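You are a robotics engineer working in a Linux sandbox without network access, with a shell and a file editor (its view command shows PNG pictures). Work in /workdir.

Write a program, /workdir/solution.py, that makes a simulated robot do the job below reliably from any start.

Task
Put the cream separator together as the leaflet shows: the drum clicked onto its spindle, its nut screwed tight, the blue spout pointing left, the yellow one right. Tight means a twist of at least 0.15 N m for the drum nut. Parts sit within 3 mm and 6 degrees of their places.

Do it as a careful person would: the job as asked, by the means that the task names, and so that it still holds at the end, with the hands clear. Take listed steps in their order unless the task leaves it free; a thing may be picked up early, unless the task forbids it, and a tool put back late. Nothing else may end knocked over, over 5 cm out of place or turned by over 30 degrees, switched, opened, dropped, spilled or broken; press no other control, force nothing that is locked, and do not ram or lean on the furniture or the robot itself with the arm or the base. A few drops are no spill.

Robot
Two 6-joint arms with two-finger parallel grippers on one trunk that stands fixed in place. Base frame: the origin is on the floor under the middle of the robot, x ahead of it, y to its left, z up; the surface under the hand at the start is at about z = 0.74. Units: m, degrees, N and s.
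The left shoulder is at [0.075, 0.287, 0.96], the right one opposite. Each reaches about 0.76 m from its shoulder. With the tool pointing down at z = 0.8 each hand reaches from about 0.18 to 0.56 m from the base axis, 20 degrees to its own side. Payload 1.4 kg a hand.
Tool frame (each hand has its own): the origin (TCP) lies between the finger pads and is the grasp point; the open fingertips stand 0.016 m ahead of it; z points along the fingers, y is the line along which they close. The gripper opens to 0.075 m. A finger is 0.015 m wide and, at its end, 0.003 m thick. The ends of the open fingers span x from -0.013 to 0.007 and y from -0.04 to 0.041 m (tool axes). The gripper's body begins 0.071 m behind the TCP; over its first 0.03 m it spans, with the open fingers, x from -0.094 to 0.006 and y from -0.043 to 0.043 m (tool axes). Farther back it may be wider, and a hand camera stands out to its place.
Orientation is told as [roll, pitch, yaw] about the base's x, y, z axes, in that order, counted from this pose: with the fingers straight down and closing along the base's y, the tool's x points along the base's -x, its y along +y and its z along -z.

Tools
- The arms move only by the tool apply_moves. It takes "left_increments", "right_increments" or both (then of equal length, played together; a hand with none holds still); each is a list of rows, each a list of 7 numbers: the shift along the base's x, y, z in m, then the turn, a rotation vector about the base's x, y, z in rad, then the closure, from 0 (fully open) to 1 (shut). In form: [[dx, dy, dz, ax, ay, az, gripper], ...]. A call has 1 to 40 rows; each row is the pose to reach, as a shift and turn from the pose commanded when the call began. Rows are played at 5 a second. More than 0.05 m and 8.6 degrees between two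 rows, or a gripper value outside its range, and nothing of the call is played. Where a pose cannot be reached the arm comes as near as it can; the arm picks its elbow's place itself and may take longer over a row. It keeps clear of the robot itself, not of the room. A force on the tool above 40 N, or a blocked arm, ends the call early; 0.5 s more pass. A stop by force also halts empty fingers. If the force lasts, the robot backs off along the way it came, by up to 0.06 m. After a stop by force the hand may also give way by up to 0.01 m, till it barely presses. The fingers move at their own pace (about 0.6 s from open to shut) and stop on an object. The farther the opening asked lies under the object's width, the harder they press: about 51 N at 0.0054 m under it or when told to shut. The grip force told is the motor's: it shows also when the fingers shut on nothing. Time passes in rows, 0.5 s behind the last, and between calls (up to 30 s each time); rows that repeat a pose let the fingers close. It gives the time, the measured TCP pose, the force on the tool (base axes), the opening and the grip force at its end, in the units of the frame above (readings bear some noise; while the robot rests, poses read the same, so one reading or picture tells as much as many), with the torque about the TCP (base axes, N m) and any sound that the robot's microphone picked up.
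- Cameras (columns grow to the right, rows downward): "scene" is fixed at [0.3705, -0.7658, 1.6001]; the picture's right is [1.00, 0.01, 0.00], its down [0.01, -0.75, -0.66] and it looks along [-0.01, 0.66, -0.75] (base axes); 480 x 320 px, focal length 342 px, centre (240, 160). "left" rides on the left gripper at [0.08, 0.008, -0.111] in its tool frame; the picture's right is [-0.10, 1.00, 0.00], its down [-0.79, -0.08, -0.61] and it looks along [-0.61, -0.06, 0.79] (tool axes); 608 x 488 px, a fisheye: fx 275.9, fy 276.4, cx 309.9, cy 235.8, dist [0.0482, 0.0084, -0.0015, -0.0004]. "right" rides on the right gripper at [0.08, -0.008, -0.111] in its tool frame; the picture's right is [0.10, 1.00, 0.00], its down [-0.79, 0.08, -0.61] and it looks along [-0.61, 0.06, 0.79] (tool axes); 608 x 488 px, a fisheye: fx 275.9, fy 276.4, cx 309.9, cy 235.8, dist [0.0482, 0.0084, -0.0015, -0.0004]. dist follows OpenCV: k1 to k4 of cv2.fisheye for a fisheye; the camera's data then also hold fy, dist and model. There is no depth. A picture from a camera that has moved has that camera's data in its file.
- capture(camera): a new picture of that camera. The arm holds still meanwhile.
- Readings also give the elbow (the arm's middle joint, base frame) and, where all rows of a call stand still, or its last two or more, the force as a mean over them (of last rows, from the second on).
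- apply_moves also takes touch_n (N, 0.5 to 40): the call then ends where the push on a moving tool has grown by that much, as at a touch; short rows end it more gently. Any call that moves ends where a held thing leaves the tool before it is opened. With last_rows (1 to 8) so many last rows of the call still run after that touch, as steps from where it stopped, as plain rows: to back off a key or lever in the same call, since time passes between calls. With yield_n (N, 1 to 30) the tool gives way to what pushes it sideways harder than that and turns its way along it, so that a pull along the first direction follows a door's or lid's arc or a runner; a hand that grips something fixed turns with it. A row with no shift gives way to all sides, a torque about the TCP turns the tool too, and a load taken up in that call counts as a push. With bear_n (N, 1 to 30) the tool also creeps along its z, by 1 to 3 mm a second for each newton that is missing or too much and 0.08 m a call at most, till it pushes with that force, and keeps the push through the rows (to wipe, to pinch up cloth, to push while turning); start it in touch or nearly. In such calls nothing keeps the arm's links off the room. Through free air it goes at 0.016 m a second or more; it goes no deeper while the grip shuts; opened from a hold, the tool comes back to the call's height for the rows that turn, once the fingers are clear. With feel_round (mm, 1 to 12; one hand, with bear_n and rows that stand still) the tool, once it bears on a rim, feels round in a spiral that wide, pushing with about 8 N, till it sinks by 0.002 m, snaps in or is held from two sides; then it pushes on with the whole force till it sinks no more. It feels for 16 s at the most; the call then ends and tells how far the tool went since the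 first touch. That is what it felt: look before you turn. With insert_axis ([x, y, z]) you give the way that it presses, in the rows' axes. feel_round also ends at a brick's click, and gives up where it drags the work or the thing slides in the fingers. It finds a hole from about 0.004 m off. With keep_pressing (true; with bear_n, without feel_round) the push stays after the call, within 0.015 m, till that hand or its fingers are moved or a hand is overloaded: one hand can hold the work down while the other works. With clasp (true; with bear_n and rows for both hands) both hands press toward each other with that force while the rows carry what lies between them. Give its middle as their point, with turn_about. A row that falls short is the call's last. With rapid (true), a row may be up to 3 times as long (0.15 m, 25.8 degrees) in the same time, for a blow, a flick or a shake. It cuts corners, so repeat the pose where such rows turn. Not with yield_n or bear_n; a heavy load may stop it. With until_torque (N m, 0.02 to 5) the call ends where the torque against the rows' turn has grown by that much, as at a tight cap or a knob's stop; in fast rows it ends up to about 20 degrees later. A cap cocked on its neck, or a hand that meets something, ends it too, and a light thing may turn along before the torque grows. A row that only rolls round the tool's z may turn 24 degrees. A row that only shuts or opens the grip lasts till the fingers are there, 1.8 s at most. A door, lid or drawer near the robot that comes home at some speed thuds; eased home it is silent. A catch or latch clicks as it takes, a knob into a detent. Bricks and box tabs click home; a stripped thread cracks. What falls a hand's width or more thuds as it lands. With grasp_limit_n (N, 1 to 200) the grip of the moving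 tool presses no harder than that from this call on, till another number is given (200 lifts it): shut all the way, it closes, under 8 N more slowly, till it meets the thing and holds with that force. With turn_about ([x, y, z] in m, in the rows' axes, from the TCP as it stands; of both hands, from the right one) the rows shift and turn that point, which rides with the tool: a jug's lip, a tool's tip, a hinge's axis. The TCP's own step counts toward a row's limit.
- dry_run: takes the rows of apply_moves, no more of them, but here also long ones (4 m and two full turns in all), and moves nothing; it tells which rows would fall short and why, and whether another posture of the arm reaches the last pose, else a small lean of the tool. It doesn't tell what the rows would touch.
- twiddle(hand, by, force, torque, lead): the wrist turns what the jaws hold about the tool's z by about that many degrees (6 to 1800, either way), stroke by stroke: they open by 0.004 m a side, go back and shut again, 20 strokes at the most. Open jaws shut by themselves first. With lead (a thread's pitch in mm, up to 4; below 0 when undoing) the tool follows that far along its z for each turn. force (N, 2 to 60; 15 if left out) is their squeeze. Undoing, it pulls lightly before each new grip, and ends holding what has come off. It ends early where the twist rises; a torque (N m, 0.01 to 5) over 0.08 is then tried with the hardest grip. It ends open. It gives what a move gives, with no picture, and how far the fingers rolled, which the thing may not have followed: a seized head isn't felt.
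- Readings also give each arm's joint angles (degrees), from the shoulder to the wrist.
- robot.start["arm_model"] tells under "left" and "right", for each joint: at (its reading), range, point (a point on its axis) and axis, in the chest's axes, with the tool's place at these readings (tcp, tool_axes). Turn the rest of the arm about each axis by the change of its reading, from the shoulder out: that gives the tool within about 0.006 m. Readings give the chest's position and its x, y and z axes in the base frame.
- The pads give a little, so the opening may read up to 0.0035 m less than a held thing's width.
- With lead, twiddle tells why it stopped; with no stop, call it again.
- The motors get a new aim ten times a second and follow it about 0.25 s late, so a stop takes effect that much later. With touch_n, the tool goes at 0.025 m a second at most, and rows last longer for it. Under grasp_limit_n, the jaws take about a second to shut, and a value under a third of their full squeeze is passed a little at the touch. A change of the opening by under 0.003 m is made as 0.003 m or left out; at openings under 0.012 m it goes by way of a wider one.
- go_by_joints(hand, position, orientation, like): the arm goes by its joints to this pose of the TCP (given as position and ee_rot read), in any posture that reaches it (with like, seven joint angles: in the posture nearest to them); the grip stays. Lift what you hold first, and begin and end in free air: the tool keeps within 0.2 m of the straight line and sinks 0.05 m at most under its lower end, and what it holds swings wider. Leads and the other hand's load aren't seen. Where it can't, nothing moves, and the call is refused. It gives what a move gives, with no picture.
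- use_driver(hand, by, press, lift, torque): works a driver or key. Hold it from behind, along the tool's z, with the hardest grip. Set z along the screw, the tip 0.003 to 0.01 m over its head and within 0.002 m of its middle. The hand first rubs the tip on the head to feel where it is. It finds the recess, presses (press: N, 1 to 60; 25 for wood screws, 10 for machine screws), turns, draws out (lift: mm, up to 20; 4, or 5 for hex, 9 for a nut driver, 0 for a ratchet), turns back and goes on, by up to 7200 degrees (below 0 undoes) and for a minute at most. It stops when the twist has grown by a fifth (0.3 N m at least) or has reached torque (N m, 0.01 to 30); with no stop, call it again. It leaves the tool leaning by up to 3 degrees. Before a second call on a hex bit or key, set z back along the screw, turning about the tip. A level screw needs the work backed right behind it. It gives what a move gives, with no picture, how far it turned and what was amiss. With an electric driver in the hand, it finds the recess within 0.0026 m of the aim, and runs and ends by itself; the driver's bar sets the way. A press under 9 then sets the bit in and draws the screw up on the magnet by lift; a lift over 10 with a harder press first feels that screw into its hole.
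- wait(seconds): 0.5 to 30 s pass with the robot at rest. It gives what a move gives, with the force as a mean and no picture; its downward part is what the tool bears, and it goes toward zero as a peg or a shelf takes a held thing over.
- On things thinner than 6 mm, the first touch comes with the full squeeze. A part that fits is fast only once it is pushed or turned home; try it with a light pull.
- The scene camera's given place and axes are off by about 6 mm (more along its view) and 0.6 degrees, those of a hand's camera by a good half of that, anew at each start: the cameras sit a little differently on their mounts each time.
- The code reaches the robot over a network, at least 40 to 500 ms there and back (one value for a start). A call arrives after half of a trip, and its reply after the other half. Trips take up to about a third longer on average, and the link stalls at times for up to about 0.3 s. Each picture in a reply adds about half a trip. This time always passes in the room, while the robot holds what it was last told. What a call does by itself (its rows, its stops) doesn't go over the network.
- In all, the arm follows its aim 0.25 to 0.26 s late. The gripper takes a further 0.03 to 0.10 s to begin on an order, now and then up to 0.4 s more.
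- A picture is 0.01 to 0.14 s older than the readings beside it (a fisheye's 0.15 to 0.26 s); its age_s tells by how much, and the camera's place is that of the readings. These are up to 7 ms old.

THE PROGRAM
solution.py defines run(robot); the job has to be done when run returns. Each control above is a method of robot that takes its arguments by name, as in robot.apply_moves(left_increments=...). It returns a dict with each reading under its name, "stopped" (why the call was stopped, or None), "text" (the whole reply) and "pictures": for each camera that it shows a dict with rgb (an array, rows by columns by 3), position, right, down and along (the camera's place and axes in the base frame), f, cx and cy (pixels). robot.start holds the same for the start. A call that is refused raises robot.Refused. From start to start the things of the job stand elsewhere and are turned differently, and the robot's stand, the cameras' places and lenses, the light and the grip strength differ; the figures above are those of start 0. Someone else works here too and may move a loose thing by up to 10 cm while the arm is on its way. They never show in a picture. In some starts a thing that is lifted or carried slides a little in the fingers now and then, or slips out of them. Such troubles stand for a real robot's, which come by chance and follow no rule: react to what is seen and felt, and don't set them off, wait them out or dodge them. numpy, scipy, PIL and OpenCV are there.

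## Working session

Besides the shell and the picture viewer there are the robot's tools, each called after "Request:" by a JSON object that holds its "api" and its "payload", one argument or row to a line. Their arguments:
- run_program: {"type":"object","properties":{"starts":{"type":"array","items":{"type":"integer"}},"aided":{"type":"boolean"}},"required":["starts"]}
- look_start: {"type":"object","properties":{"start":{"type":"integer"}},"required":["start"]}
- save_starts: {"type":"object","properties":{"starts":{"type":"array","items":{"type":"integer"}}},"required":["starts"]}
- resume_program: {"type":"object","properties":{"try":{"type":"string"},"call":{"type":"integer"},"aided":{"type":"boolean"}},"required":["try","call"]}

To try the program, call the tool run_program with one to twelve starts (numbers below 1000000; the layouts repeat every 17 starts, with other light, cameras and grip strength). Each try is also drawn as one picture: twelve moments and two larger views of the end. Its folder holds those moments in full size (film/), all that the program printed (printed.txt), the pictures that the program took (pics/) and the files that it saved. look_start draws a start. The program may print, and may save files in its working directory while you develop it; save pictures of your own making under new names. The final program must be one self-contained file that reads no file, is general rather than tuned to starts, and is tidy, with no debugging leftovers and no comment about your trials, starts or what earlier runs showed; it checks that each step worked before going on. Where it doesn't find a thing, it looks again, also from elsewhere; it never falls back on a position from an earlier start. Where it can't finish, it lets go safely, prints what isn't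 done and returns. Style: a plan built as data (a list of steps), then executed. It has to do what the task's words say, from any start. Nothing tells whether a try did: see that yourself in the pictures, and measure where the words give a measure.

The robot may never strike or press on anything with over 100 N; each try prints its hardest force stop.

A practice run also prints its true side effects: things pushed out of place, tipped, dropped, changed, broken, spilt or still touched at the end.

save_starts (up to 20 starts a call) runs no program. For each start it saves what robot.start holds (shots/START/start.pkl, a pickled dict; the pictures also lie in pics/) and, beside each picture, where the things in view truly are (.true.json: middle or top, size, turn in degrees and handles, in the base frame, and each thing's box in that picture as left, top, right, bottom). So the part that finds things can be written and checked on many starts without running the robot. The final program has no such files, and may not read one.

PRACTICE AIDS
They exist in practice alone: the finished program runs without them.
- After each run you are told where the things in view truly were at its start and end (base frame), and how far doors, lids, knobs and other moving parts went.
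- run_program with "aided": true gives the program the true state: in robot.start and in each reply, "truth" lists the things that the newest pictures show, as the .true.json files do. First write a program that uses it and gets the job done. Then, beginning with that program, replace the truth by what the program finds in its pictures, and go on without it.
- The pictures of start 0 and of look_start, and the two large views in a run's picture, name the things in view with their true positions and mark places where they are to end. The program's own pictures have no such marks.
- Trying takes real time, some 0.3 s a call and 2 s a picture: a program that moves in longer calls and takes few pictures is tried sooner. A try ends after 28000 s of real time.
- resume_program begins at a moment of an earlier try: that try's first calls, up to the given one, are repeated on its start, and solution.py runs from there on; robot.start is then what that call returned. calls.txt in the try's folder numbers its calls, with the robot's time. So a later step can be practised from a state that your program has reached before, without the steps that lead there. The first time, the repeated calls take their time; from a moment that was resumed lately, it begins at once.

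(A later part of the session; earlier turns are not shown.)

```bash
cd /workdir; cat src/e_room.py src/f_finding.py
```

```text
# ---------------------------------------------------------------- the room

BOARD = TABLE + 12 * MM
PEG_SEAT = TABLE + 22 * MM
CELL = 8 * MM
GRID = np.stack(np.meshgrid(np.arange(0.12, 0.9, CELL), np.arange(-0.68, 0.8, CELL), indexing="ij"), -1)
PEG, COLLAR, HOLDER, COLUMN = rod(7, 31), rod(16, 12), rod(12, 30), rod(65, 270)
ON_PEGS = ("cone disc", "top disc")


def level(height):
    """The grid's points at one height."""
    return np.dstack([GRID, np.full(GRID.shape[:2], height)]).reshape(-1, 3)


def grid_cells(points):
    cells = np.clip((points[..., :2] - GRID[0, 0]) / CELL + 0.5, 0, np.array(GRID.shape[:2]) - 1).astype(int)
    return cells[..., 0], cells[..., 1]


def distance_map(taken):
    return CELL * (cv2.distanceTransform((~taken).astype(np.uint8), cv2.DIST_L2, 5) - 0.5)


def block_gap(beside, above):
    return np.where((beside > 0) & (above > 0), np.hypot(beside, above), np.maximum(beside, above))


def in_sight(belief, picture, points, ignore=None):
    """Which points neither the gripper nor a known thing hides."""
    seen = picture.shows(points)
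    rays, ranges = unit(points - picture.eye), norm(points - picture.eye)
    for thing in belief.known():
        pose = belief.where(thing)
        middle = carry(pose, thing.middle) - picture.eye
        near = seen & (middle @ middle - (rays @ middle) ** 2 < thing.body.reach**2)
        near &= ranges > norm(middle) - thing.body.reach
        if thing is not ignore and near.any():
            seen[near] = ~thing.body.hides(carry(inverse(pose), points[near]), carry(inverse(pose), picture.eye))
    return seen


def hue_votes(belief, pictures, points, hue, ignore=None):
    """For each point, how well the pictures that show it agree on this hue."""
    total, count = np.zeros(len(points)), np.full(len(points), 0.5)
    for picture in pictures:
        seen = in_sight(belief, picture, points, ignore)
        total += seen * belief.hue_score(picture, picture.project(points), hue)
        count += seen
    return total / count


class Room:
    """All that is in the arms' way besides the parts: table, peg board, leaflet and the robot's stand."""

    def __init__(self):
        self.to_edge = self.to_tall = np.ones(GRID.shape[:2])
        self.board = None
        self.fixtures = [(COLUMN, frame([*shoulder(hand)[:2], TABLE])) for hand in SIDE]

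    def map_table(self, belief, pictures):
        """The table is the hull of its wood; wide pale patches at its back are things that stand there."""
        def patches(hue, size):
            cells = hue_votes(belief, pictures, level(TABLE), hue).reshape(GRID.shape[:2]) > 0.45
            brush = cv2.getStructuringElement(cv2.MORPH_ELLIPSE, (size, size))
            wide = cv2.morphologyEx(cells.astype(np.uint8), cv2.MORPH_OPEN, brush)
            return cells & (cv2.dilate(wide, np.ones((5, 5))) > 0)

        outlines, _ = cv2.findContours(patches("brown", 3).astype(np.uint8), cv2.RETR_EXTERNAL, cv2.CHAIN_APPROX_SIMPLE)
        table = cv2.fillConvexPoly(np.zeros(GRID.shape[:2], np.uint8), cv2.convexHull(max(outlines, key=cv2.contourArea)), 1)
        self.to_edge = distance_map(table == 0)
        self.to_tall = distance_map(patches("pale", 11) & (GRID[..., 0] > 0.52))

    def map_board(self, belief):
        """The board lies under the things that stand on its pegs and in its holder."""
        standing = [thing for thing in belief.known() if thing.kind in ON_PEGS + ("tank stopper",)
                    and thing.pose[2, 2] > 0.95 and thing.pose[2, 3] > BOARD - 4 * MM]
        if len(standing) < 4:
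            raise Trouble("the peg board was not found")
        middle, size, yaw = cv2.minAreaRect(np.array([thing.pose[:2, 3] for thing in standing], np.float32))
        self.board = frame([*middle, BOARD], turn(yaw * DEG * Z)), np.array(size) / 2 + 44 * MM
        for thing in standing:
            shapes = (PEG, COLLAR) if thing.kind in ON_PEGS else (HOLDER,)
            self.fixtures += [(shape, frame([*thing.pose[:2, 3], BOARD])) for shape in shapes]

    def beside_board(self, points):
        pose, half = self.board
        return (np.abs((points - pose[:3, 3]) @ pose[:3, :2]) - half).max(-1)

    def gap(self, points, bodies):
        """How far each point is from the room and these bodies. What is tall leans back as a leaflet does."""
        height = points[:, 2] - TABLE
        gap = np.minimum(height, block_gap(points[:, 0] - 0.135, height - 0.13))
        gap = np.minimum(gap, block_gap(self.to_tall[grid_cells(points - 0.22 * height[:, None] * X)], height - 0.36))
        if self.board:
            gap = np.minimum(gap, block_gap(self.beside_board(points), points[:, 2] - BOARD))
        across = np.ascontiguousarray(points[:, 1])
        for shape, pose in self.fixtures + bodies:
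            middle = carry(pose, shape.height / 2 * Z)
            near = np.flatnonzero(np.abs(across - middle[1]) < shape.reach + AROUND)
            near = near[norm(points[near] - middle) < shape.reach + AROUND]
            gap[near] = np.minimum(gap[near], shape.gap(carry(inverse(pose), points[near])))
        return gap


# ---------------------------------------------------------------- finding things


def likeness(belief, pictures, thing, middles, axes, blur):
    """How much each place and axis looks like the thing, over all pictures that show it."""
    total, weights = np.zeros(len(middles)), np.full(len(middles), 0.6)
    for picture in pictures:
        some = np.flatnonzero(in_sight(belief, picture, middles, thing))
        if not len(some):
            continue
        toward, axis = picture.eye - middles[some], axes[some]
        view = np.rint(np.arccos(np.clip(np.sum(unit(toward) * axis, axis=1), -1, 1)) / (10 * DEG)).astype(int)
        across = unit(np.cross(axis, toward))
        basis = (np.stack([np.cross(across, axis), across, axis], 1) @ picture.pose[:3, :3]).astype(np.float32)
        origin = ((-toward - thing.middle[2] * axis) @ picture.pose[:3, :3]).astype(np.float32)[:, None]
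        points, tangents, inner = (part[view] @ basis for part in thing.body.templates())
        pixels = picture.lens(points + origin)
        along = picture.lens(points + origin + np.float32(MM) * tangents) - pixels
        clear = picture.clear[picture.cells(pixels)]
        edges = np.sum(picture.edge_score(pixels, along[..., ::-1] * [1, -1], blur) * clear, axis=1)
        hue = belief.hue_score(picture, picture.lens(inner + origin), thing.hue).mean(1)
        weight = clear.mean(1) ** 2 * np.minimum(1, (0.35 / norm(toward)) ** 2)
        total[some] += weight * edges / np.maximum(clear.sum(1), 1) * (0.25 + 0.75 * hue)
        weights[some] += weight
    return total / weights


def vacant(belief, thing, middles):
    """Which places no other known thing takes up."""
    free = np.ones(len(middles), bool)
    for other in belief.known():
        if other is not thing and not other.holder:
            room = 0.8 * (min(thing.body.radius, thing.middle[2] + 10 * MM) + min(other.body.radius, other.body.reach))
            free &= norm((middles - carry(other.pose, other.middle))[:, :2]) > room
    return free


def leaders(middles, merit, apart, count):
    """The best places that lie some way apart."""
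    chosen = []
    for i in np.argsort(-merit)[:3000]:
        if len(chosen) < count and (not chosen or norm(middles[chosen] - middles[i]).min() > apart):
            chosen.append(i)
    return chosen


def candidates(belief, pictures, thing, rests, allowed, count):
    """Poses at which the thing may be, best first, with their likeness. Rests are (tilt, origin's z)."""
    middles, axes = [], []
    for tilt, height in rests:
        places, votes = level(height + np.cos(tilt) * thing.middle[2]), np.zeros(allowed.shape)
        votes[allowed] = hue_votes(belief, pictures, places[allowed.ravel()], thing.hue, thing)
        likely = smooth(votes, np.clip(thing.body.radius / 0.016, 0.5, 2)) > 0.1
        places = places[likely.ravel() & allowed.ravel() & vacant(belief, thing, places)]
        for yaw in np.arange(0, 360, 24 if np.sin(tilt) > 0.1 else 360) * DEG:
            middles.append(places)
            axes.append(np.tile(turn(yaw * Z) @ turn(tilt * Y) @ Z, (len(places), 1)))
    middles, axes = np.vstack(middles), np.vstack(axes)
    if not len(middles):
        return []
    merit = np.concatenate([likeness(belief, pictures, thing, middles[i:i + 5000], axes[i:i + 5000], 4)
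                            for i in range(0, len(middles), 5000)])
    best = leaders(middles + 0.03 * axes, merit, 0.02, 2 * count + 6)
    middles, axes = middles[best], axes[best]
    for blur, shift, lean in [(2, 4, 8), (2, 3, 8), (2, 2, 6), (1, 1.5, 4), (1, 1, 3), (1, 0.6, 2)]:
        jitter = RANDOM.normal(size=(2, len(middles), 50, 3)) * (np.arange(50) > 0)[:, None]
        lean *= DEG * np.where(np.abs(axes[:, 2]) > 0.7, 0.008 / thing.body.reach, 1)[:, None, None]
        middles = (middles[:, None] + jitter[0] * shift * MM * [1, 1, 0.4]).reshape(-1, 3)
        axes = unit(axes[:, None] + jitter[1] * lean * [1, 1, 0.3]).reshape(-1, 3)
        merit = likeness(belief, pictures, thing, middles, axes, blur)
        best = merit.reshape(-1, 50).argmax(1) + np.arange(0, len(merit), 50)
        middles, axes, merit = middles[best], axes[best], merit[best]
    return [(frame(middles[i] - thing.middle[2] * axes[i], turn_onto(Z, axes[i])), merit[i])
            for i in leaders(middles, merit * vacant(belief, thing, middles), 0.02, count)]


def find_yaw(belief, pictures, thing):
    """The thing's pose turned to where its nozzle shows or, for the base, its lugs and their screws."""
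    def votes(marks, hue):
        points = carry(thing.pose, (about(2, yaws) @ marks.T).transpose(0, 2, 1)).reshape(-1, 3)
        return hue_votes(belief, pictures, points, hue).reshape(len(yaws), -1).mean(1)

    yaws = np.arange(-180, 180) * DEG
    if thing.kind == "base":
        lugs = np.array([[x, side * r, 5] for side in (1, -1) for r in (78, 92) for x in (-9, 9)]) * MM
        screws = np.array([[0, side * 84, 7] for side in (1, -1)]) * MM
        merit = (votes(lugs, "green") + votes(screws, "grey")) * (np.abs(yaws) < 60 * DEG)
    else:
        merit = votes(carry(NOZZLE.place, np.linspace(0.2, 0.95, 8)[:, None] * NOZZLE.height * Z), thing.hue)
    merit = sum(np.roll(merit, k) * (5 - abs(k)) for k in range(-4, 5))
    return thing.pose @ frame(rotation=turn(yaws[merit.argmax()] * Z))


def sweep(belief, pictures, things, least=LEAST_QUALITY):
    """Fits the things in every picture; gives the qualities by picture and thing."""
    qualities = []
    for picture in pictures:
        belief.attend(picture)
        qualities.append([belief.see(picture, thing, least) for thing in things])
    return np.array(qualities, float)


def find_base(belief, pictures):
    """The belief that fits the green base best, of several tries with the pictures in different orders."""
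    for picture in pictures:
        belief.attend(picture)
        belief.see_fingers(picture)
    places = level(TABLE + 0.06)
    votes = hue_votes(belief, pictures, places, "green") * (np.abs(places[:, 1]) < 0.4)
    place = places[smooth(votes.reshape(GRID.shape[:2]), 4).argmax()]
    base = belief.one("base")
    base.shapes = [base.body]
    belief.suppose(base, frame([*place[:2], TABLE]), spread(20, 0.1, 0.05, 0.01))
    outside = carry(base.pose, base.body.skin(15 * MM))
    hidden = np.array([1 - picture.shows(outside).mean() + norm(picture.eye - place) for picture in pictures])
    tries = []
    for _ in range(4):
        attempt = deepcopy(belief, {id(shape): shape for shapes in SHAPES.values() for shape in shapes})
        order = [pictures[i] for i in np.argsort(hidden + RANDOM.normal(0, 0.08, len(hidden)))]
        fit = np.nansum(sweep(attempt, order, [attempt.one("base")], 0.5) ** 2)
        strain = sum(np.sum(((errors - ARM_GUESS) / (ARM_SPREAD + 1e-9)) ** 2) for errors in attempt.errors.values())
        tries.append((fit - 0.02 * strain, attempt))
    merit, belief = max(tries, key=lambda pair: pair[0])
    if merit < 0.12 * len(pictures):
        raise Trouble("the green base was not found")
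    base = belief.one("base")
    for picture in pictures:
        belief.attend(picture)
    belief.suppose(base, find_yaw(belief, pictures, base), spread(1, 0.1, 0.05, 2))
    base.shapes = SHAPES["base"]
    return belief


def adopt(belief, pictures, thing, pose, stands_at=None):
    """Takes a candidate pose as the thing's; one that is nearly upright is set square on what it stands on."""
    deviations = spread(3, 2, 4, 4)
    if stands_at is not None and pose[2, 2] > 0.98:
        pose, deviations = frame([*carry(pose, thing.middle)[:2], stands_at]), spread(3, 0.3, 0.2, 3)
    belief.suppose(thing, pose, deviations)
    if thing.kind in SPOUTS:
        belief.suppose(thing, find_yaw(belief, pictures, thing), deviations)


def locate(belief, pictures, thing, rests, allowed):
    """Looks for a thing on the allowed cells; True if its outline fits the pictures there."""
    thing.pose = thing.holder = None
    for pose, _ in candidates(belief, pictures, thing, rests, allowed, 3):
        floors = [height for tilt, height in rests if tilt == 0 and abs(height - pose[2, 3]) < 4 * MM]
        adopt(belief, pictures, thing, pose, floors[0] if floors and thing.kind != "drum nut" else None)
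        if np.sum(sweep(belief, pictures, [thing], np.inf) > LEAST_QUALITY) >= 2:
            thing.misses = 0
            return True
    thing.pose = None
    return False
```

```bash
cd /workdir; cat src/g_rig.py src/h_planning.py
```

```text
# ---------------------------------------------------------------- moving and looking

FRICTION = np.array([0.28, 0.2, 0.25, 0.42, 0.6, 0.6]) * DEG
SCATTER = np.array([0.1, 0.2, 0.3, 0.25, 0.15, 0.15]) * DEG
STIFFNESS = np.array([80, 80, 80, 10, 10, 10])
FINE_JOINTS = [1, 3, 4]
BRISK, CALM, SLOW = 35 * MM, 12 * MM, 4 * MM


def strides(tools):
    """How far the tool goes between poses, with a radian of turn counted as 0.3 m."""
    cosines = (np.sum(tools[1:, :3, :3] * tools[:-1, :3, :3], axis=(1, 2)) - 1) / 2
    return np.maximum(norm(np.diff(tools[:, :3, 3], axis=0)), 0.3 * np.arccos(np.clip(cosines, -1, 1)))


def subdivided(hand, postures, most):
    """The postures, with as many between them as keep every stride under most."""
    postures = np.array(postures)
    while (counts := np.ceil(strides(tool_at(hand, postures)) / most + 1e-9).astype(int)).max() > 1:
        postures = np.vstack([postures[0]] + [np.linspace(a, b, n + 1)[1:] for a, b, n in zip(postures, postures[1:], counts)])
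    return postures


def paced(hand, postures, pace):
    """One posture for each row along a path, easing in and out."""
    postures = subdivided(hand, postures, 10 * MM)
    along = np.r_[0, np.cumsum(strides(tool_at(hand, postures)) + 1e-9)]
    marks = [along[-1]]
    while marks[-1] > 0:
        marks.append(marks[-1] - min(pace, 0.8 * MM + 0.6 * (along[-1] - marks[-1]), 5 * MM + 0.4 * marks[-1]))
    return np.stack([np.interp(marks[::-1], along, column) for column in postures.T], 1)


class Servo:
    """Learns how far each joint trails its command: by a drift, by the load, and by friction when it moves."""

    def __init__(self, hand):
        self.hand, self.mass = hand, 0.0
        self.drift, self.scale = np.zeros(6), np.ones(6)
        self.covariance = np.tile(np.diag([0.2 * DEG, 0.2]) ** 2, (6, 1, 1))

    def loads(self, joints):
        """The held weight's torques, and the friction as an angle; it grows with what a joint bears."""
        tool, points, axes = linkage(self.hand, joints)
        held = np.cross(axes, tool[:3, 3] - points)[:, 2] * 9.81 * self.mass
        return held, FRICTION + 0.17 * np.abs(held - weight_torques(tool, points, axes)) / STIFFNESS

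    def friction(self, joints):
        return self.scale * self.loads(joints)[1]

    def trail(self, joints, directions=0):
        held, friction = self.loads(joints)
        return self.drift + held / STIFFNESS + directions * self.scale * friction

    def doubt(self, angle):
        self.covariance[:, 0, 0] += angle**2

    def learn(self, joints, directions, trail):
        surprise = np.clip(trail - self.trail(joints, directions), -3 * SCATTER, 3 * SCATTER)
        for j in np.flatnonzero(directions):
            terms = np.array([1, directions[j] * self.loads(joints)[1][j]])
            shared = self.covariance[j] @ terms
            gain = shared / (terms @ shared + SCATTER[j] ** 2)
            self.drift[j] += gain[0] * surprise[j]
            self.scale[j] = np.clip(self.scale[j] + gain[1] * surprise[j], 0.3, 2.5)
            self.covariance[j] += np.diag([0.03 * DEG, 0.02]) ** 2 - np.outer(gain, shared)


class Rig:
    """The robot: moves that make up for the joints' friction, and pictures that go into the belief."""

    sounds = ""

    def __init__(self, robot, kinds):
        self.robot, self.belief = robot, Belief(kinds)
        self.servos = {hand: Servo(hand) for hand in SIDE}
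        self.closure = {hand: 0.0 for hand in SIDE}
        self.commands = {hand: self.read_joints(robot.start, hand) for hand in SIDE}
        self.take(robot.start)

    @staticmethod
    def read_joints(reply, hand):
        rotation = Rotation.from_euler("xyz", reply[hand + "_ee_rot"], degrees=True).as_matrix()
        return joints_for(hand, frame(reply[hand + "_position"], rotation @ DOWN))

    def take(self, reply):
        self.reply = reply
        self.sounds += "".join(line for line in reply["text"].splitlines() if line.startswith("heard"))
        joints = {hand: self.read_joints(reply, hand) for hand in SIDE}
        self.belief.follow({hand: Reading(joints[hand], self.commands[hand] - joints[hand], reply[hand + "_width"])
                            for hand in SIDE})

    def joints(self, hand):
        return self.belief.readings[hand].joints

    def width(self, hand):
        return self.belief.readings[hand].width

    def anchor(self, hand):
        """Gives the arm a command that is known exactly, where it stands."""
        tool = tool_at(hand, self.joints(hand))
        angles = Rotation.from_matrix(tool[:3, :3] @ DOWN).as_euler("xyz", degrees=True)
        reply = self.robot.go_by_joints(hand=hand, position=tool[:3, 3].tolist(), orientation=angles.tolist())
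        self.commands[hand] = self.joints(hand)
        self.take(reply)

    def rows(self, hand, commands):
        start = tool_at(hand, self.commands[hand])
        return {hand + "_increments": [[*map(float, difference(tool, start)), self.closure[hand]]
                                       for tool in tool_at(hand, commands)]}

    def play(self, hand, commands, **options):
        """Sends joint commands as rows."""
        commands = subdivided(hand, np.vstack([self.commands[hand], commands]), 42 * MM)[1:]
        for first in range(0, len(commands), 40):
            batch = commands[first:first + 40]
            reply = self.robot.apply_moves(**self.rows(hand, batch), **options)
            self.commands[hand] = batch[-1]
            self.take(reply)
            if reply["stopped"] or "out of reach" in reply["text"]:
                self.anchor(hand)
                raise Trouble(f"the {hand} arm was stopped: {reply['stopped'] or 'out of reach'}")

    def move(self, hand, postures, pace, free=True):
        """Takes the joints' readings through these postures, then eases the command so that they rest."""
        servo = self.servos[hand]
        path = paced(hand, np.vstack([self.joints(hand), postures]), pace)
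        steps = np.diff(path, axis=0)
        directions = np.sign(steps) * (np.abs(steps).sum(0) > 0.05 * DEG)
        commands = np.array([joints + servo.trail(joints, way) for joints, way in zip(path[1:], directions)])
        start = self.joints(hand)
        self.play(hand, np.vstack([commands, commands[-1], path[-1] + servo.trail(path[-1])]))
        servo.doubt(0.008 * min(norm(path[-1] - start), 0.6))
        if free:
            steady = np.cumprod(directions[::-1] == directions[-1], axis=0)[::-1]
            beyond = (self.joints(hand) - path[-1]) * directions[-1]
            telling = (beyond < -2 * SCATTER) | (np.abs(np.sum(steps * steady, axis=0)) > 2 * SCATTER)
            servo.learn(path[-1], directions[-1] * telling, commands[-1] - self.joints(hand))

    def postures_to(self, hand, tool):
        """The postures along a straight line from where the tool is."""
        start = self.belief.tool(hand)
        count = int(strides(np.array([start, tool]))[0] / (15 * MM)) + 1
        postures = np.array([self.belief.joints_to(hand, blend(start, tool, (i + 1) / count)) for i in range(count)])
        if joint_room(postures).min() < 0:
            raise Trouble(f"the {hand} arm can't reach")
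        return postures

    def glide(self, hand, tool, pace=CALM, free=True):
        self.move(hand, self.postures_to(hand, tool), pace, free)

    def nudge(self, hand, point, shift, free=True):
        """Shifts a point that rides with the tool by shoulder and wrist alone: few joints, little error."""
        change = np.zeros(6)
        change[FINE_JOINTS] = np.linalg.solve(point_slopes(hand, self.joints(hand), point)[:, FINE_JOINTS], shift)
        if np.abs(change).max() > 4 * DEG or joint_room(self.joints(hand) + change) < 0:
            self.glide(hand, shifted(self.belief.tool(hand), shift), SLOW, free)
        else:
            self.move(hand, [self.joints(hand) + change], SLOW, free)

    def sinking(self, hand, point, depth):
        """The shoulder's turn that lowers a point riding with the tool, and the point's shift with it."""
        slope = point_slopes(hand, self.joints(hand), point)[:, 1]
        return np.eye(6)[1] * depth / -slope[2], slope * depth / -slope[2]

    def swing(self, hand, point, shift):
        """The wrist's turn that shifts a point riding with the tool sideways."""
        slopes = point_slopes(hand, self.joints(hand), point)
        return np.r_[0, 0, 0, np.linalg.solve(slopes[:2, 3:5], shift[:2]), 0]

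    def rub(self, hand, point, shift, reach, depth=5 * MM):
        """Bears lightly on a rim, and sweeps a point to and fro round a place so that it drops into a hole there."""
        joints = self.joints(hand)
        slopes, friction = point_slopes(hand, joints, point), self.servos[hand].friction(joints)
        levers, force = norm(slopes[:2].T), depth * STIFFNESS[1] / slopes[2, 1] ** 2
        middle = joints + self.servos[hand].trail(joints) + self.swing(hand, point, shift) - force * slopes[2] / STIFFNESS
        slow = np.interp(np.arange(37), [0, 3, 14, 34, 36], [0, 0, 1, -1, -1])
        commands = np.tile(middle, (37, 1))
        commands[:, 1] += friction[1]
        commands[:, 3] += slow * reach / levers[3] + np.sign(np.diff(slow, prepend=0)) * friction[3]
        commands[:, 4] += np.resize([0, 1, 0, -1], 37) * (reach / levers[4] + friction[4] + 0.5 * force * levers[4] / STIFFNESS[4])
        self.play(hand, np.vstack([commands, middle]))

    def press(self, hand, point, force):
        """Pushes at a point that rides with the tool, by winding up the soft joints, and eases off again."""
        joints = self.joints(hand)
        rest = joints + self.servos[hand].trail(joints)
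        wind = point_slopes(hand, joints, point).T @ force / STIFFNESS
        rows = int(norm(force) / 3) + 1
        self.play(hand, rest + np.minimum(np.arange(1, rows + 3) / rows, 1)[:, None] * wind)
        self.play(hand, np.linspace(self.commands[hand], rest, rows // 2 + 2)[1:])

    def reaches(self, hand, postures):
        """Whether the robot itself finds this path in reach and clear of its own body."""
        postures = subdivided(hand, np.vstack([self.joints(hand), postures]), 60 * MM)[1:]
        some = np.unique(np.linspace(0, len(postures) - 1, 40).astype(int))
        return "fall short" not in self.robot.dry_run(**self.rows(hand, postures[some]))["text"]

    def set_opening(self, hand, opening, force=200):
        self.closure[hand] = float(np.clip(1 - opening / OPEN, 0, 1))
        self.play(hand, np.tile(self.commands[hand], (3, 1)), grasp_limit_n=force)

    def picture(self, hand):
        return Picture(self.robot.capture(camera=hand)["pictures"][hand], hand, self.belief.readings)


# ---------------------------------------------------------------- planning


@dataclass(frozen=True)
class Grip:
    """A way to pinch a part, in mm: across its axis (radius 0) or by its wall, at one of these heights."""

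    radius: float
    heights: tuple
    width: float
    cost: float = 0.0


GRIPS = {
    "drum bottom": [Grip(0, (48, 57, 66), 13.2), Grip(0, (2.5, 0.5), 56, 0.5)],
    "cone disc": [Grip(0, (1, 2.5, 4), 56)],
    "top disc": [Grip(0, (1, 2.5, 4), 56)],
    "drum hood": [Grip(0, (18, 24), 66)],
    "drum nut": [Grip(0, (9, 11, 13), 30)],
    "skim spout": [Grip(53.4, (34, 38), 3.2)],
    "cream spout": [Grip(53.4, (32, 38), 3.2)],
    "float chamber": [Grip(53.5, (20, 24), 3)],
    "milk float": [Grip(0, (11, 13, 15, 17), 56)],
    "milk tank": [Grip(83.4, (80, 85), 3.5)],
    "tank stopper": [Grip(0, (108, 112), 21.2)],
}
PAD = np.array([-1, 0, 8]) * MM
TAKING_PLAY, LEAVING_PLAY = 18 * MM, 10 * MM
HOVER = 50 * MM
SPINS = np.array([frame(rotation=rotation) for rotation in about(2, np.arange(24) * 15 * DEG)])
GRIPPER_BODY = np.array([[x, y, z] for z in (-71, -101) for x in (6.4, -94) for y in (-46, 46)]) * MM
GRIPPER_BALLS = np.array([[89, 0, -123, 30], [56, 0, -125, 18], [25, 0, -125, 18], [-44, 0, -125, 46],
                          [-44, 0, -165, 52]]) * MM


@lru_cache(None)
def gripper_balls(opening):
    """Balls that cover the gripper with some margin, as rows of centre and radius in the tool frame."""
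    blocks = [(finger, margin) for wedge, counts, margin in zip(FINGER_WEDGES, ((6, 4, 2), (5, 5, 2), (2, 6, 2)), (0, 1, 2))
              for finger in both_fingers(solid(wedge, counts), opening)] + [(solid(GRIPPER_BODY, (2, 7, 6)), 2)]
    return np.vstack([np.c_[points, np.full(len(points), margin * MM)] for points, margin in blocks] + [GRIPPER_BALLS])


def arm_balls(hand, postures, riding):
    """Centres and radii of the balls of an arm, with those that ride on its tool, for an array of postures."""
    tools, points, _ = linkage(hand, postures)
    forearm = [points[:, 3] + share * (points[:, 2] - points[:, 3]) for share in (0, 0.25, 0.5, 0.75, 1)]
    centres = riding[:, :3] @ tools[:, :3, :3].transpose(0, 2, 1) + tools[:, None, :3, 3]
    return np.hstack([centres, np.stack(forearm, 1)]), np.r_[riding[:, 3], [50 * MM] * 5]


@lru_cache(None)
def grasps(kind, grip):
    """Tool poses in the part's frame that fit this grip, at every tilt about the closing line, and their costs."""
    body, poses, costs = SHAPES[kind][0], [], []
    finger = np.vstack([solid(wedge, (12, 8, 2)) for wedge in FINGER_WEDGES[:2]])
    for rank, height in enumerate(grip.heights):
        for tilt in np.arange(-170, 181, 10) * DEG:
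            for yaw in (0, np.pi) if grip.radius else (0,):
                rotation = pointing(yaw, tilt)
                pose = frame(np.array([0, grip.radius, height]) * MM - rotation @ PAD, rotation)
                if grip.radius:
                    inside = carry(pose, finger)
                    inside = inside[inside[:, 2] < body.height, 0]
                    pose = shifted(pose, -(inside.min() + inside.max()) / 2 * X)
                balls = gripper_balls(grip.width * MM + (LEAVING_PLAY if grip.radius else 3 * MM))
                if (body.gap(carry(pose, balls[:, :3])) - balls[:, 3]).min() > 0:
                    poses.append(pose)
                    costs.append(grip.cost + 0.12 * rank + 1.5 * np.tanh(((tilt - 12 * DEG) / (55 * DEG)) ** 2))
    return np.array(poses), np.array(costs)


def squared(pose):
    """The pose spun about its own axis so that its y is level; upright poses stay as they are."""
    axis = pose[:3, 2]
    if abs(axis[2]) > 0.995:
        return pose
    level_y = unit(np.cross(Z, axis))
    return frame(pose[:3, 3], np.stack([np.cross(level_y, axis), level_y, axis], 1))


@dataclass
class Grasp:
    """Which hand takes a thing, with the tool's pose in the thing's frame, and where it is to go from there."""

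    cost: float
    hand: str
    grip: Grip
    pose: np.ndarray
    stage: np.ndarray = None


class Planner:
    """Grasps and paths. Postures here are true joint angles, not readings."""

    def __init__(self, belief, room):
        self.belief, self.room = belief, room

    def posture(self, hand):
        return joints_for(hand, self.belief.tool(hand))

    def room_left(self, hand, postures):
        return joint_room(postures - self.belief.joint_errors(hand))

    def riding(self, hand):
        """The balls of the gripper as it is now, and of what it holds."""
        balls, thing = [gripper_balls(round(self.belief.readings[hand].width, 3))], self.belief.held(hand)
        for shape, pose in thing.bodies(thing.pose) if thing else ():
            points = carry(pose, shape.skin(max(8 * MM, shape.reach / 5)))
            balls.append(np.c_[points, np.zeros(len(points))])
        return np.vstack(balls)

    def clearance(self, hand, postures, riding, bodies):
        centres, radii = arm_balls(hand, postures, riding)
        return (self.room.gap(centres.reshape(-1, 3), bodies).reshape(centres.shape[:2]) - radii).min(1)

    def stance_costs(self, hand, tools, opening, bodies, rise):
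        """What it costs to come straight down by rise to each tool pose: infinite if it can't be done."""
        shape, tools = tools.shape[:-2], tools.reshape(-1, 4, 4)
        low, high = joints_for(hand, tools), joints_for(hand, frame(rise * Z) @ tools)
        room = np.minimum(self.room_left(hand, low), self.room_left(hand, high))
        some = np.flatnonzero((room > 4 * DEG) & (tools[:, 2, 2] < 0.3) & (np.abs(high - low).max(1) < 50 * DEG))
        clear = np.full(len(tools), np.inf)
        for share in (0, 0.3, 0.65, 1):
            postures = joints_for(hand, frame(share * rise * Z) @ tools[some])
            found = self.clearance(hand, postures, gripper_balls(round(opening, 3)), bodies)
            clear[some] = np.minimum(clear[some], found)
            some = some[found > 0.5 * MM]
        costs = np.full(len(tools), np.inf)
        costs[some] = (np.maximum(1 - clear[some] / (4 * MM), 0) ** 2 + 2 * np.maximum(1 - room[some] / (20 * DEG), 0) ** 2
                       + 0.4 * ((low[some, 4] - np.pi / 2) / (45 * DEG)) ** 2 + 0.15 * (low[some, 5] / (90 * DEG)) ** 2
                       + np.maximum(1 - (low[some, 2] - 25 * DEG) / (50 * DEG), 0) ** 2)
        return costs.reshape(shape)

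    def options(self, thing, pose, play, rise, useful=None):
        """For each hand and grip, the costs by spin and grasp of holding the thing at this pose."""
        bodies, table = self.belief.bodies(but=thing) + thing.bodies(pose), {}
        for hand in SIDE:
            for grip in GRIPS[thing.kind]:
                local, _ = grasps(thing.kind, grip)
                some = np.isfinite(useful[hand, grip]).any(0) if useful else np.ones(len(local), bool)
                table[hand, grip] = np.full((len(SPINS), len(local)), np.inf)
                table[hand, grip][:, some] = self.stance_costs(hand, pose @ SPINS[:, None] @ local[some],
                                                               min(grip.width * MM + play, OPEN), bodies, rise)
        return table

    @staticmethod
    def match(thing, taking, leaving):
        """The best grasp that serves at both ends; a part without a nozzle may arrive at any spin."""
        best = None
        for (hand, grip), costs in taking.items():
            local, own = grasps(thing.kind, grip)
            costs = costs + own + (leaving[hand, grip] if thing.kind in SPOUTS else leaving[hand, grip].min(0))
            spin, which = np.unravel_index(costs.argmin(), costs.shape)
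            if costs[spin, which] < (best.cost if best else np.inf):
                best = Grasp(costs[spin, which], hand, grip, SPINS[spin] @ local[which])
        return best

    def stages(self, thing):
        """Poses on free parts of the table at which the thing could be put down to be gripped anew."""
        places = level(TABLE + 13 * MM)
        free = self.room.gap(places + 40 * MM * Z, self.belief.bodies(but=thing)) > 40 * MM
        free &= (self.room.to_edge.ravel() > thing.body.reach + 20 * MM) & (self.room.beside_board(places) > thing.body.reach + 5 * MM)
        for other in self.belief.known():
            if other is not thing:
                free &= norm((places - carry(other.pose, other.middle))[:, :2]) > other.body.reach + thing.body.reach + 10 * MM
        places = places[free & (places[:, 0] > 0.24)]
        awkward = np.minimum(*(np.abs(norm((places - shoulder(hand))[:, :2]) - 0.38) for hand in SIDE))
        awkward += 0.25 * norm(places - thing.pose[:3, 3])
        rests = [rest for rest in thing.body.rests() if rest[0] == 0 or thing.kind in ("drum bottom", "tank stopper") and rest[0] > 80 * DEG]
        for i in leaders(places, -awkward, 0.07, 8):
            for tilt, height in rests[thing.kind == "tank stopper":]:
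                for yaw in RANDOM.permutation(8) * 45 * DEG if tilt or thing.kind in SPOUTS else (0,):
                    rotation = turn(yaw * Z) @ turn(tilt * Y)
                    pose = frame([*(places[i] - rotation @ thing.middle)[:2], TABLE + height], rotation)
                    skin = np.vstack([carry(place, shape.skin(10 * MM)) for shape, place in thing.bodies(pose)])
                    skin[:, 2] = np.maximum(skin[:, 2], TABLE + 9 * MM)
                    if self.room.gap(skin, self.belief.bodies(but=thing)).min() > 8 * MM:
                        yield pose

    def transfer(self, thing, goal, rise, penalty=2.0):
        """The best grasp to bring a thing to its goal, directly or by way of a stage on the table."""
        start = thing.pose if thing.kind in SPOUTS else squared(thing.pose)
        taking = self.options(thing, start, TAKING_PLAY, HOVER)
        if not any(np.isfinite(costs).any() for costs in taking.values()):
            taking = self.options(thing, start, LEAVING_PLAY, HOVER)
        leaving = self.options(thing, goal, LEAVING_PLAY, rise)
        best, found = self.match(thing, taking, leaving), 0
        for stage in self.stages(thing) if not best or best.cost > 2 + penalty else ():
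            first = self.match(thing, taking, self.options(thing, stage, LEAVING_PLAY, HOVER, taking))
            second = first and self.match(thing, self.options(thing, stage, TAKING_PLAY, HOVER, leaving), leaving)
            if second:
                first.cost, first.stage, found = max(first.cost, second.cost) + penalty, stage, found + 1
                best = first if not best or first.cost < best.cost else best
            if found >= 8:
                break
        if best:
            best.pose = inverse(thing.pose) @ start @ best.pose
        return best

    def best_spin(self, thing, goal, rise, opening):
        """The goal, spun about its axis to where the hand that holds the thing gets there best."""
        goals = goal @ (SPINS[:1] if thing.kind in SPOUTS else SPINS)
        bodies = self.belief.bodies(but=thing)
        costs = self.stance_costs(thing.holder, goals @ inverse(thing.pose), opening, bodies, rise)
        if not np.isfinite(costs.min()):
            raise Trouble(f"the {thing.kind} can't be put down as it is held")
        return goals[costs.argmin()]

    def paths(self, hand, tool, margin=18 * MM):
        """Clear paths in joint space to a tool pose, shortest first, each as its postures after the start."""
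        start, end = self.posture(hand), joints_for(hand, tool)
        riding, bodies = self.riding(hand), self.belief.bodies(but=self.belief.held(hand))
        others, other_radii = arm_balls(OTHER[hand], self.posture(OTHER[hand])[None], GRIPPER_BALLS)
        others = np.vstack([others[0], self.belief.tool(OTHER[hand])[:3, 3] - 0.04 * self.belief.tool(OTHER[hand])[:3, 2]])
        tries = [np.array([start, end])]
        for boldness in np.linspace(0.3, 2, 240):
            shares = [[0.5], [0, 1], [0.15, 0.85], [0], [1]][RANDOM.integers(5)]
            detour = boldness * DEG * (RANDOM.normal(size=6) * [6, 5, 10, 12, 8, 6] + [0, -10, 0, 0, 0, 0])
            tries.append(np.array([start] + [start + share * (end - start) + detour for share in shares] + [end]))
        tries = [subdivided(hand, path, 25 * MM) for path in tries if len(path) == 2 or self.room_left(hand, path[1:-1]).min() > 3 * DEG]
        at_ends = self.clearance(hand, np.array([start, end]), riding, bodies) - 1.5 * MM
        for path in sorted(tries, key=lambda path: strides(tool_at(hand, path)).sum()):
            along = np.r_[0, np.cumsum(strides(tool_at(hand, path)))]
            needed = np.minimum(margin, np.minimum(at_ends[0] + 0.15 * along, at_ends[1] + 0.15 * (along[-1] - along)))
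            centres, radii = arm_balls(hand, path, riding[::5])
            apart = norm(centres[:, :, None] - others) - radii[:, None] - np.r_[other_radii, 0.07]
            if apart.min() > min(0.01, apart[0].min() - MM) and (self.clearance(hand, path, riding, bodies) > needed).all():
                yield path[1:]
```

```bash
cd /workdir; cat src/i_job.py; tail -40 runs/025_start6/trace.txt | cut -c1-260
```

```text
# ---------------------------------------------------------------- the job


@dataclass(frozen=True)
class Step:
    """One part to fit, in mm: its foot's height over the table when seated, and lifts above that seat."""

    kind: str
    seat: float
    clear: float  # the lift at which it passes over all that is built so far
    gates: tuple  # the lifts at which a snug fit begins
    bore: float = 0  # the height of those fits in the part
    drop: float = 0  # the lift at which the fingers let go
    yaw: float = 0
    finish: str = None


PLAN = [
    Step("drum bottom", 89, clear=24, gates=(10.3,), drop=1, finish="click"),
    *[Step("cone disc", 105.3 + 3.5 * i, clear=82 - 3.5 * i, gates=(55.7 - 3.5 * i, 41.2 - 3.5 * i), bore=16,
           drop=max(9 - 3.5 * i, 2)) for i in range(6)],
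    Step("top disc", 126.3, clear=61, gates=(34.7, 20.2), bore=16, drop=2),
    Step("drum hood", 105.3, clear=84, gates=(16.7,), bore=55),
    Step("drum nut", 163.3, clear=26, gates=(13.7,), finish="screw"),
    Step("skim spout", 87.3, clear=102, gates=(12.5, 5.5), yaw=90),
    Step("cream spout", 131.8, clear=58, gates=(5.5,), yaw=-90),
    Step("float chamber", 176.3, clear=22, gates=(5.5,)),
    Step("milk float", 184.3, clear=40, gates=(7,), drop=3),
    Step("milk tank", 205, clear=24, gates=(7,)),
    Step("tank stopper", 210, clear=34, gates=(20.7,)),
]
MASS = {"drum bottom": 0.2}
# Where the left hand looks from first, as x, y, z, yaw and pitch; the right one mirrors it.
VIEWS = [(0.27, 0.30, 1.0, 0, 0), (0.36, 0.2, 1.0, -70, 10), (0.33, 0.12, 0.97, 30, 0), (0.30, 0.0, 0.97, -20, 10),
         (0.44, 0.02, 1.0, -55, 22), (0.50, 0.22, 1.0, -15, 22), (0.48, 0.44, 1.0, 10, 22), (0.30, 0.48, 0.99, 35, 5)]
PARKED = (0.22, 0.52, 1.03, 55, 15)
SEARCH_ORDER = [SPOUTS + ("milk tank", "float chamber", "top disc", "milk float"),
                ("cone disc", "drum hood", "drum bottom", "tank stopper", "drum nut")]


def mirrored(hand, view):
    x, y, z, yaw, pitch = view
    return frame([x, y * SIDE[hand], z], pointing(yaw * DEG * SIDE[hand], pitch * DEG))


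def usual_rests(thing):
    """How a thing stands before anyone has touched it, as tilts and heights of its origin."""
    if thing.kind in ON_PEGS:
        return [(0, PEG_SEAT)]
    if thing.kind == "tank stopper":
        return [(0, BOARD)]
    return [(tilt, TABLE + height) for tilt, height in thing.body.rests()
            if tilt == 0 or thing.kind == "drum bottom" and 100 * DEG < tilt < 130 * DEG]


class Job:
    def __init__(self, robot):
        self.rig = Rig(robot, ["base"] + [step.kind for step in PLAN])
        self.room = Room()
        self.parked = set()

    @property
    def belief(self):
        return self.rig.belief

    @property
    def planner(self):
        return Planner(self.belief, self.room)

    # ---- seeing

    def survey(self):
        """Looks over the table with both hands and finds everything."""
        rig, pictures = self.rig, []
        for hand in SIDE:
            rig.anchor(hand)
        rig.move("right", [joints_for("right", mirrored("right", PARKED))], BRISK)
        for hand in SIDE:
            for view in VIEWS:
                rig.move(hand, [joints_for(hand, mirrored(hand, view))], BRISK)
                pictures.append(rig.picture(hand))
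            rig.move(hand, [joints_for(hand, mirrored(hand, PARKED))], BRISK)
            self.parked.add(hand)
        readings = self.belief.readings
        belief = rig.belief = find_base(self.belief, pictures)
        self.room.map_table(belief, pictures)
        allowed = (self.room.to_edge > 0) & (np.minimum(*(norm(GRID - shoulder(hand)[:2]) for hand in SIDE)) < 0.8)
        for kinds in SEARCH_ORDER:
            for kind in kinds:
                for thing in belief.all(kind):
                    locate(belief, pictures, thing, usual_rests(thing), allowed)
            sweep(belief, pictures, sorted(belief.known(), key=lambda thing: -thing.body.radius))
            self.room.map_table(belief, pictures)
            allowed &= self.room.to_tall > 0
        self.room.map_board(belief)
        belief.follow(readings)

    def look(self, hand):
        """Takes a picture and fits all that it shows; gives each thing's quality."""
        belief, picture, qualities = self.belief, self.rig.picture(hand), {}
        belief.attend(picture)
        belief.see_fingers(picture)
        for thing in sorted(belief.known(), key=lambda thing: (thing.kind != "base", -thing.body.radius)):
            if thing.kind != "base":
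                belief.loosen(thing, spread(0.3, 0.3, 0.4, 0.4) if thing.holder else spread(0.1, 0.02, 0.02, 0.05))
            qualities[thing] = belief.see(picture, thing)
            if qualities[thing] is not None:
                thing.misses = 0 if qualities[thing] >= LEAST_QUALITY else thing.misses + 1
        return qualities

    def confirm(self, hand, thing):
        if (self.look(hand)[thing] or 0) < LEAST_QUALITY:
            raise Trouble(f"the {thing.kind} is not where it was")

    # ---- moving

    def travel(self, hand, tool):
        """Goes to a tool pose by a clear path, with the other arm out of the way."""
        if OTHER[hand] not in self.parked:
            self.parked.add(hand)
            self.travel(OTHER[hand], mirrored(OTHER[hand], PARKED))
            self.parked.add(OTHER[hand])
        self.parked.discard(hand)
        for path, _ in zip(self.planner.paths(hand, tool), range(8)):
            postures = [self.belief.joints_to(hand, pose) for pose in tool_at(hand, path)]
            if self.rig.reaches(hand, postures):
                return self.rig.move(hand, postures, BRISK)
        raise Trouble(f"the {hand} arm finds no clear way")

    def rise(self, hand, height, pace=CALM):
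        self.rig.glide(hand, shifted(self.belief.tool(hand), height * Z), pace)

    # ---- handling

    def take(self, thing, grasp):
        """Grips a thing where it stands."""
        rig, hand, width = self.rig, grasp.hand, grasp.grip.width * MM
        rig.set_opening(hand, width + TAKING_PLAY)
        self.travel(hand, shifted(thing.pose @ grasp.pose, HOVER * Z))
        self.confirm(hand, thing)
        rig.glide(hand, shifted(thing.pose @ grasp.pose, 14 * MM * Z))
        self.confirm(hand, thing)
        rig.glide(hand, thing.pose @ grasp.pose, SLOW)
        for _ in range(2):
            tool = self.belief.tool(hand)[:3, 3]
            if norm(shift := (thing.pose @ grasp.pose)[:3, 3] - tool) > 1.2 * MM:
                rig.nudge(hand, tool, shift)
        rig.set_opening(hand, 0)
        if not max(width - 5 * MM, 0.5 * MM) < rig.width(hand) < width + 4 * MM:
            raise Trouble(f"the fingers did not close on the {thing.kind}")
        self.belief.suppose(thing, thing.pose, spread(1.5, 1.5, 2.5, 2.5), hand)

    def lift(self, thing):
        hand = thing.holder
        self.rig.servos[hand].mass = MASS.get(thing.kind, 0.05)
        self.rise(hand, HOVER)
        self.confirm(hand, thing)

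    def let_go(self, thing, rests_at, rise):
        """Opens the fingers and takes the hand away upward."""
        hand = thing.holder
        self.rig.set_opening(hand, self.rig.width(hand) + LEAVING_PLAY + 1.5 * MM)
        self.belief.suppose(thing, rests_at, spread(1.2, 2, 1.5, 1.5))
        self.rig.servos[hand].mass = 0
        self.rise(hand, rise)
        return hand

    def set_down(self, thing, stage):
        """Puts a held thing on the table."""
        hand = thing.holder
        stage = self.planner.best_spin(thing, stage, HOVER, self.rig.width(hand) + LEAVING_PLAY)
        self.travel(hand, shifted(stage, 35 * MM * Z) @ inverse(thing.pose))
        self.confirm(hand, thing)
        self.rig.glide(hand, shifted(stage, 6 * MM * Z) @ inverse(thing.pose))
        self.rig.glide(hand, shifted(stage, -2 * MM * Z) @ inverse(thing.pose), SLOW, free=False)
        self.let_go(thing, self.belief.where(thing), HOVER)
        self.confirm(hand, thing)

    def seat_of(self, step, lift=0, spin=np.eye(4)):
        base = self.belief.one("base").pose
        return base @ frame((step.seat + lift) * MM * Z, turn(step.yaw * DEG * Z)) @ spin

    def pass_gate(self, thing, step, lift):
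        """Lowers a held part a little way into a snug fit; True if it went in."""
        rig, hand, bore = self.rig, thing.holder, step.bore * MM * Z
        gate = carry(self.seat_of(step, lift), bore)

        def point():
            return carry(self.belief.where(thing), bore)

        for _ in range(3):
            miss = point() + rig.sinking(hand, point(), (point() - gate)[2])[1] - gate
            if norm(miss) < 0.7 * MM:
                break
            rig.move(hand, [rig.joints(hand) + rig.swing(hand, point(), -miss)], SLOW)
        rig.move(hand, [rig.joints(hand) + rig.sinking(hand, point(), (point() - gate)[2] + 7 * MM)[0]], SLOW, free=False)
        for reach in (2.5, 4, None):
            if (point() - gate)[2] < -3.2 * MM:
                return True
            if reach:
                rig.rub(hand, point(), gate - point(), reach * MM)
        return False

    def insert(self, thing, step):
        """Lowers a held part onto the stack; gives the spin at which it arrives."""
        rig, hand = self.rig, thing.holder
        low = self.seat_of(step, step.drop)
        spin = inverse(low) @ self.planner.best_spin(thing, low, (step.clear - step.drop) * MM, rig.width(hand) + LEAVING_PLAY)

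        def tool(lift):
            return self.seat_of(step, lift, spin) @ inverse(thing.pose)

        def lifted():
            return (self.belief.where(thing) - self.seat_of(step))[2, 3] / MM

        self.travel(hand, tool(step.clear))
        self.confirm(hand, thing)
        for gate in step.gates:
            for attempt in range(3):
                if attempt or lifted() > gate + 11:
                    rig.glide(hand, tool(gate + 8))
                    self.confirm(hand, thing)
                if self.pass_gate(thing, step, gate):
                    break
            else:
                raise Trouble(f"the {thing.kind} does not go in")
        if lifted() > step.drop + 1.5:
            rig.glide(hand, tool(step.drop - 1), CALM, free=False)
        return spin

    def click(self, thing, step):
        self.rig.sounds = ""
        for force in (22, 32):
            self.rig.press(thing.holder, self.belief.where(thing)[:3, 3], -force * Z)
            if "snap" in self.rig.sounds:
                return
        raise Trouble("no click")

    def screw(self, thing, step):
        raise Trouble("todo")

    def fit(self, step):
        """Fetches the step's part and puts it in its place."""
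        thing = next(thing for thing in self.belief.all(step.kind) if not thing.fitted)
        for _ in range(3):
            grasp = self.planner.transfer(thing, self.seat_of(step, step.drop), (step.clear - step.drop) * MM)
            if not grasp:
                raise Trouble(f"the {thing.kind} can't be gripped where it is")
            self.take(thing, grasp)
            self.lift(thing)
            if grasp.stage is None:
                break
            self.set_down(thing, grasp.stage)
        spin = self.insert(thing, step)
        if step.finish:
            getattr(self, step.finish)(thing, step)
        hand = self.let_go(thing, self.seat_of(step, 0, spin), (step.clear - step.drop) * MM)
        self.look(hand)
        thing.fitted = True
[325 773] look l base.73 | base [0. 0. 0.] tilt[-0.  0.] yaw-0
[325 773]   off [ 0.4  0.  -2.1]
[326 776]   grip 0->29.3 14.8N
[327 782] STROKE -160 dz -0.5 lag [ 0.1  0.6 -0.6  0.6  0.1 -0.3] tau [ -0.  91. 161.  36.  -1.  57.] sum 0.34 lagz -0.4 T [0.06, 0.07, 0.08] w 29.3 13.9 q [ 37.1  38.4  64.   75.8  75.3 -78.5]
[327 782] CHECKPOINT 27 call 327
[330 792] look l base.74 | base [0. 0. 0.] tilt[-0.  0.] yaw-0
[330 792]   off [-0.4  0.5  0.4]
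[331 795]   grip 0->29.3 13.8N
[332 801] STROKE -160 dz -0.8 lag [-0.3  0.1  0.1 -0.1 -0.4 -0.4] tau [ -0.  23. -25.  -7.   4.  69.] sum 0.06 lagz -0.2 T [0.08, 0.02, 0.1] w 29.3 13.8 q [ 37.6  39.4  62.1  77.4  75.8 -78.4]
[332 801] CHECKPOINT 28 call 332
[335 810] look l base.72 | base [0. 0. 0.] tilt[-0.  0.] yaw-0
[335 810]   off [ 0.2  0.4 -2. ]
[336 814]   grip 0->28.9 13.4N
[337 820] STROKE -160 dz -0.5 lag [-0.   0.2  0.1 -0.1 -0.2 -0.2] tau [  0.  27. -27.  -7.   2.  39.] sum 0.03 lagz -0.2 T [0.13, 0.06, 0.06] w 28.9 12.7 q [ 37.3  39.   63.3  76.4  75.7 -78.6]
[337 820] CHECKPOINT 29 call 337
[340 829] look l base.72 | base [0. 0. 0.] tilt[-0.  0.] yaw-0
[340 829]   off [-0.1 -1.1  1.6]
[341 832]   grip 0->29.3 14.0N
[342 838] STROKE -160 dz -0.7 lag [ 0.3  0.2  0.1 -0.1 -0.  -0.1] tau [ -1.  25. -33.  -7.   0.  19.] sum 0.00 lagz -0.4 T [0.0, -0.04, 0.11] w 28.9 13.5 q [ 37.1  38.9  63.1  76.6  75.6 -78.8]
[342 838] CHECKPOINT 30 call 342
[345 848] look l base.73 | base [0. 0. 0.] tilt[-0.  0.] yaw-0
[345 848]   off [0.1 0.5 0.5]
[346 851]   grip 0->29.3 14.3N
[347 857] STROKE -160 dz -1.2 lag [ 0.1  0.4 -0.4  0.3 -0.2 -0.4] tau [ -0.  58. 108.  19.   2.  66.] sum 0.25 lagz -0.5 T [0.08, 0.05, 0.08] w 29.3 14.7 q [ 37.3  38.9  63.6  76.   75.9 -78.4]
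[347 857] CHECKPOINT 31 call 347
[350 866] look l base.74 | base [0. 0. 0.] tilt[-0.  0.] yaw-0
[350 866]   off [0.1 0.5 0.4]
[351 870]   grip 0->28.9 13.6N
[352 875] STROKE -160 dz -0.9 lag [-0.2  0.7 -0.9  0.7 -0.3 -0.7] tau [ -0.  99. 213.  39.   3. 126.] sum 0.48 lagz -0.6 T [0.09, 0.05, 0.06] w 28.9 12.7 q [ 37.7  38.9  64.   75.6  75.9 -77.9]
[352 875] CHECKPOINT 32 call 352
[355 885] look l base.73 | base [0. 0. 0.] tilt[-0. -0.] yaw-0
[355 885]   off [ 0.2 -0.2 -1.9]
[356 888]   grip 0->28.9 14.0N
[357 894] STROKE -160 dz -1.2 lag [ 0.1  0.5 -0.5  0.4 -0.2 -0.5] tau [ -0.  75. 138.  26.   2.  89.] sum 0.33 lagz -0.6 T [0.1, 0.07, 0.07] w 28.9 13.2 q [ 37.2  38.8  64.6  75.1  75.6 -78.3]
[357 894] CHECKPOINT 33 call 357
[360 904] look l base.73 | base [0. 0. 0.] tilt[-0. -0.] yaw-0
[360 904]   off [-0.5 -0.2  0.1]
[361 907]   grip 0->29.3 14.3N
[362 913] STROKE -160 dz -1.2 lag [ 0.  -0.2  0.6 -0.4  0.4 -0.7] tau [  -0.  -30. -156.  -23.   -4.  131.] sum -0.08 lagz -0.8 T [-0.04, -0.05, 0.11] w 29.3 11.4 q [ 37.2  39.7  62.9  76.5  75.3 -78.3]
[362 913] CHECKPOINT 34 call 362
```

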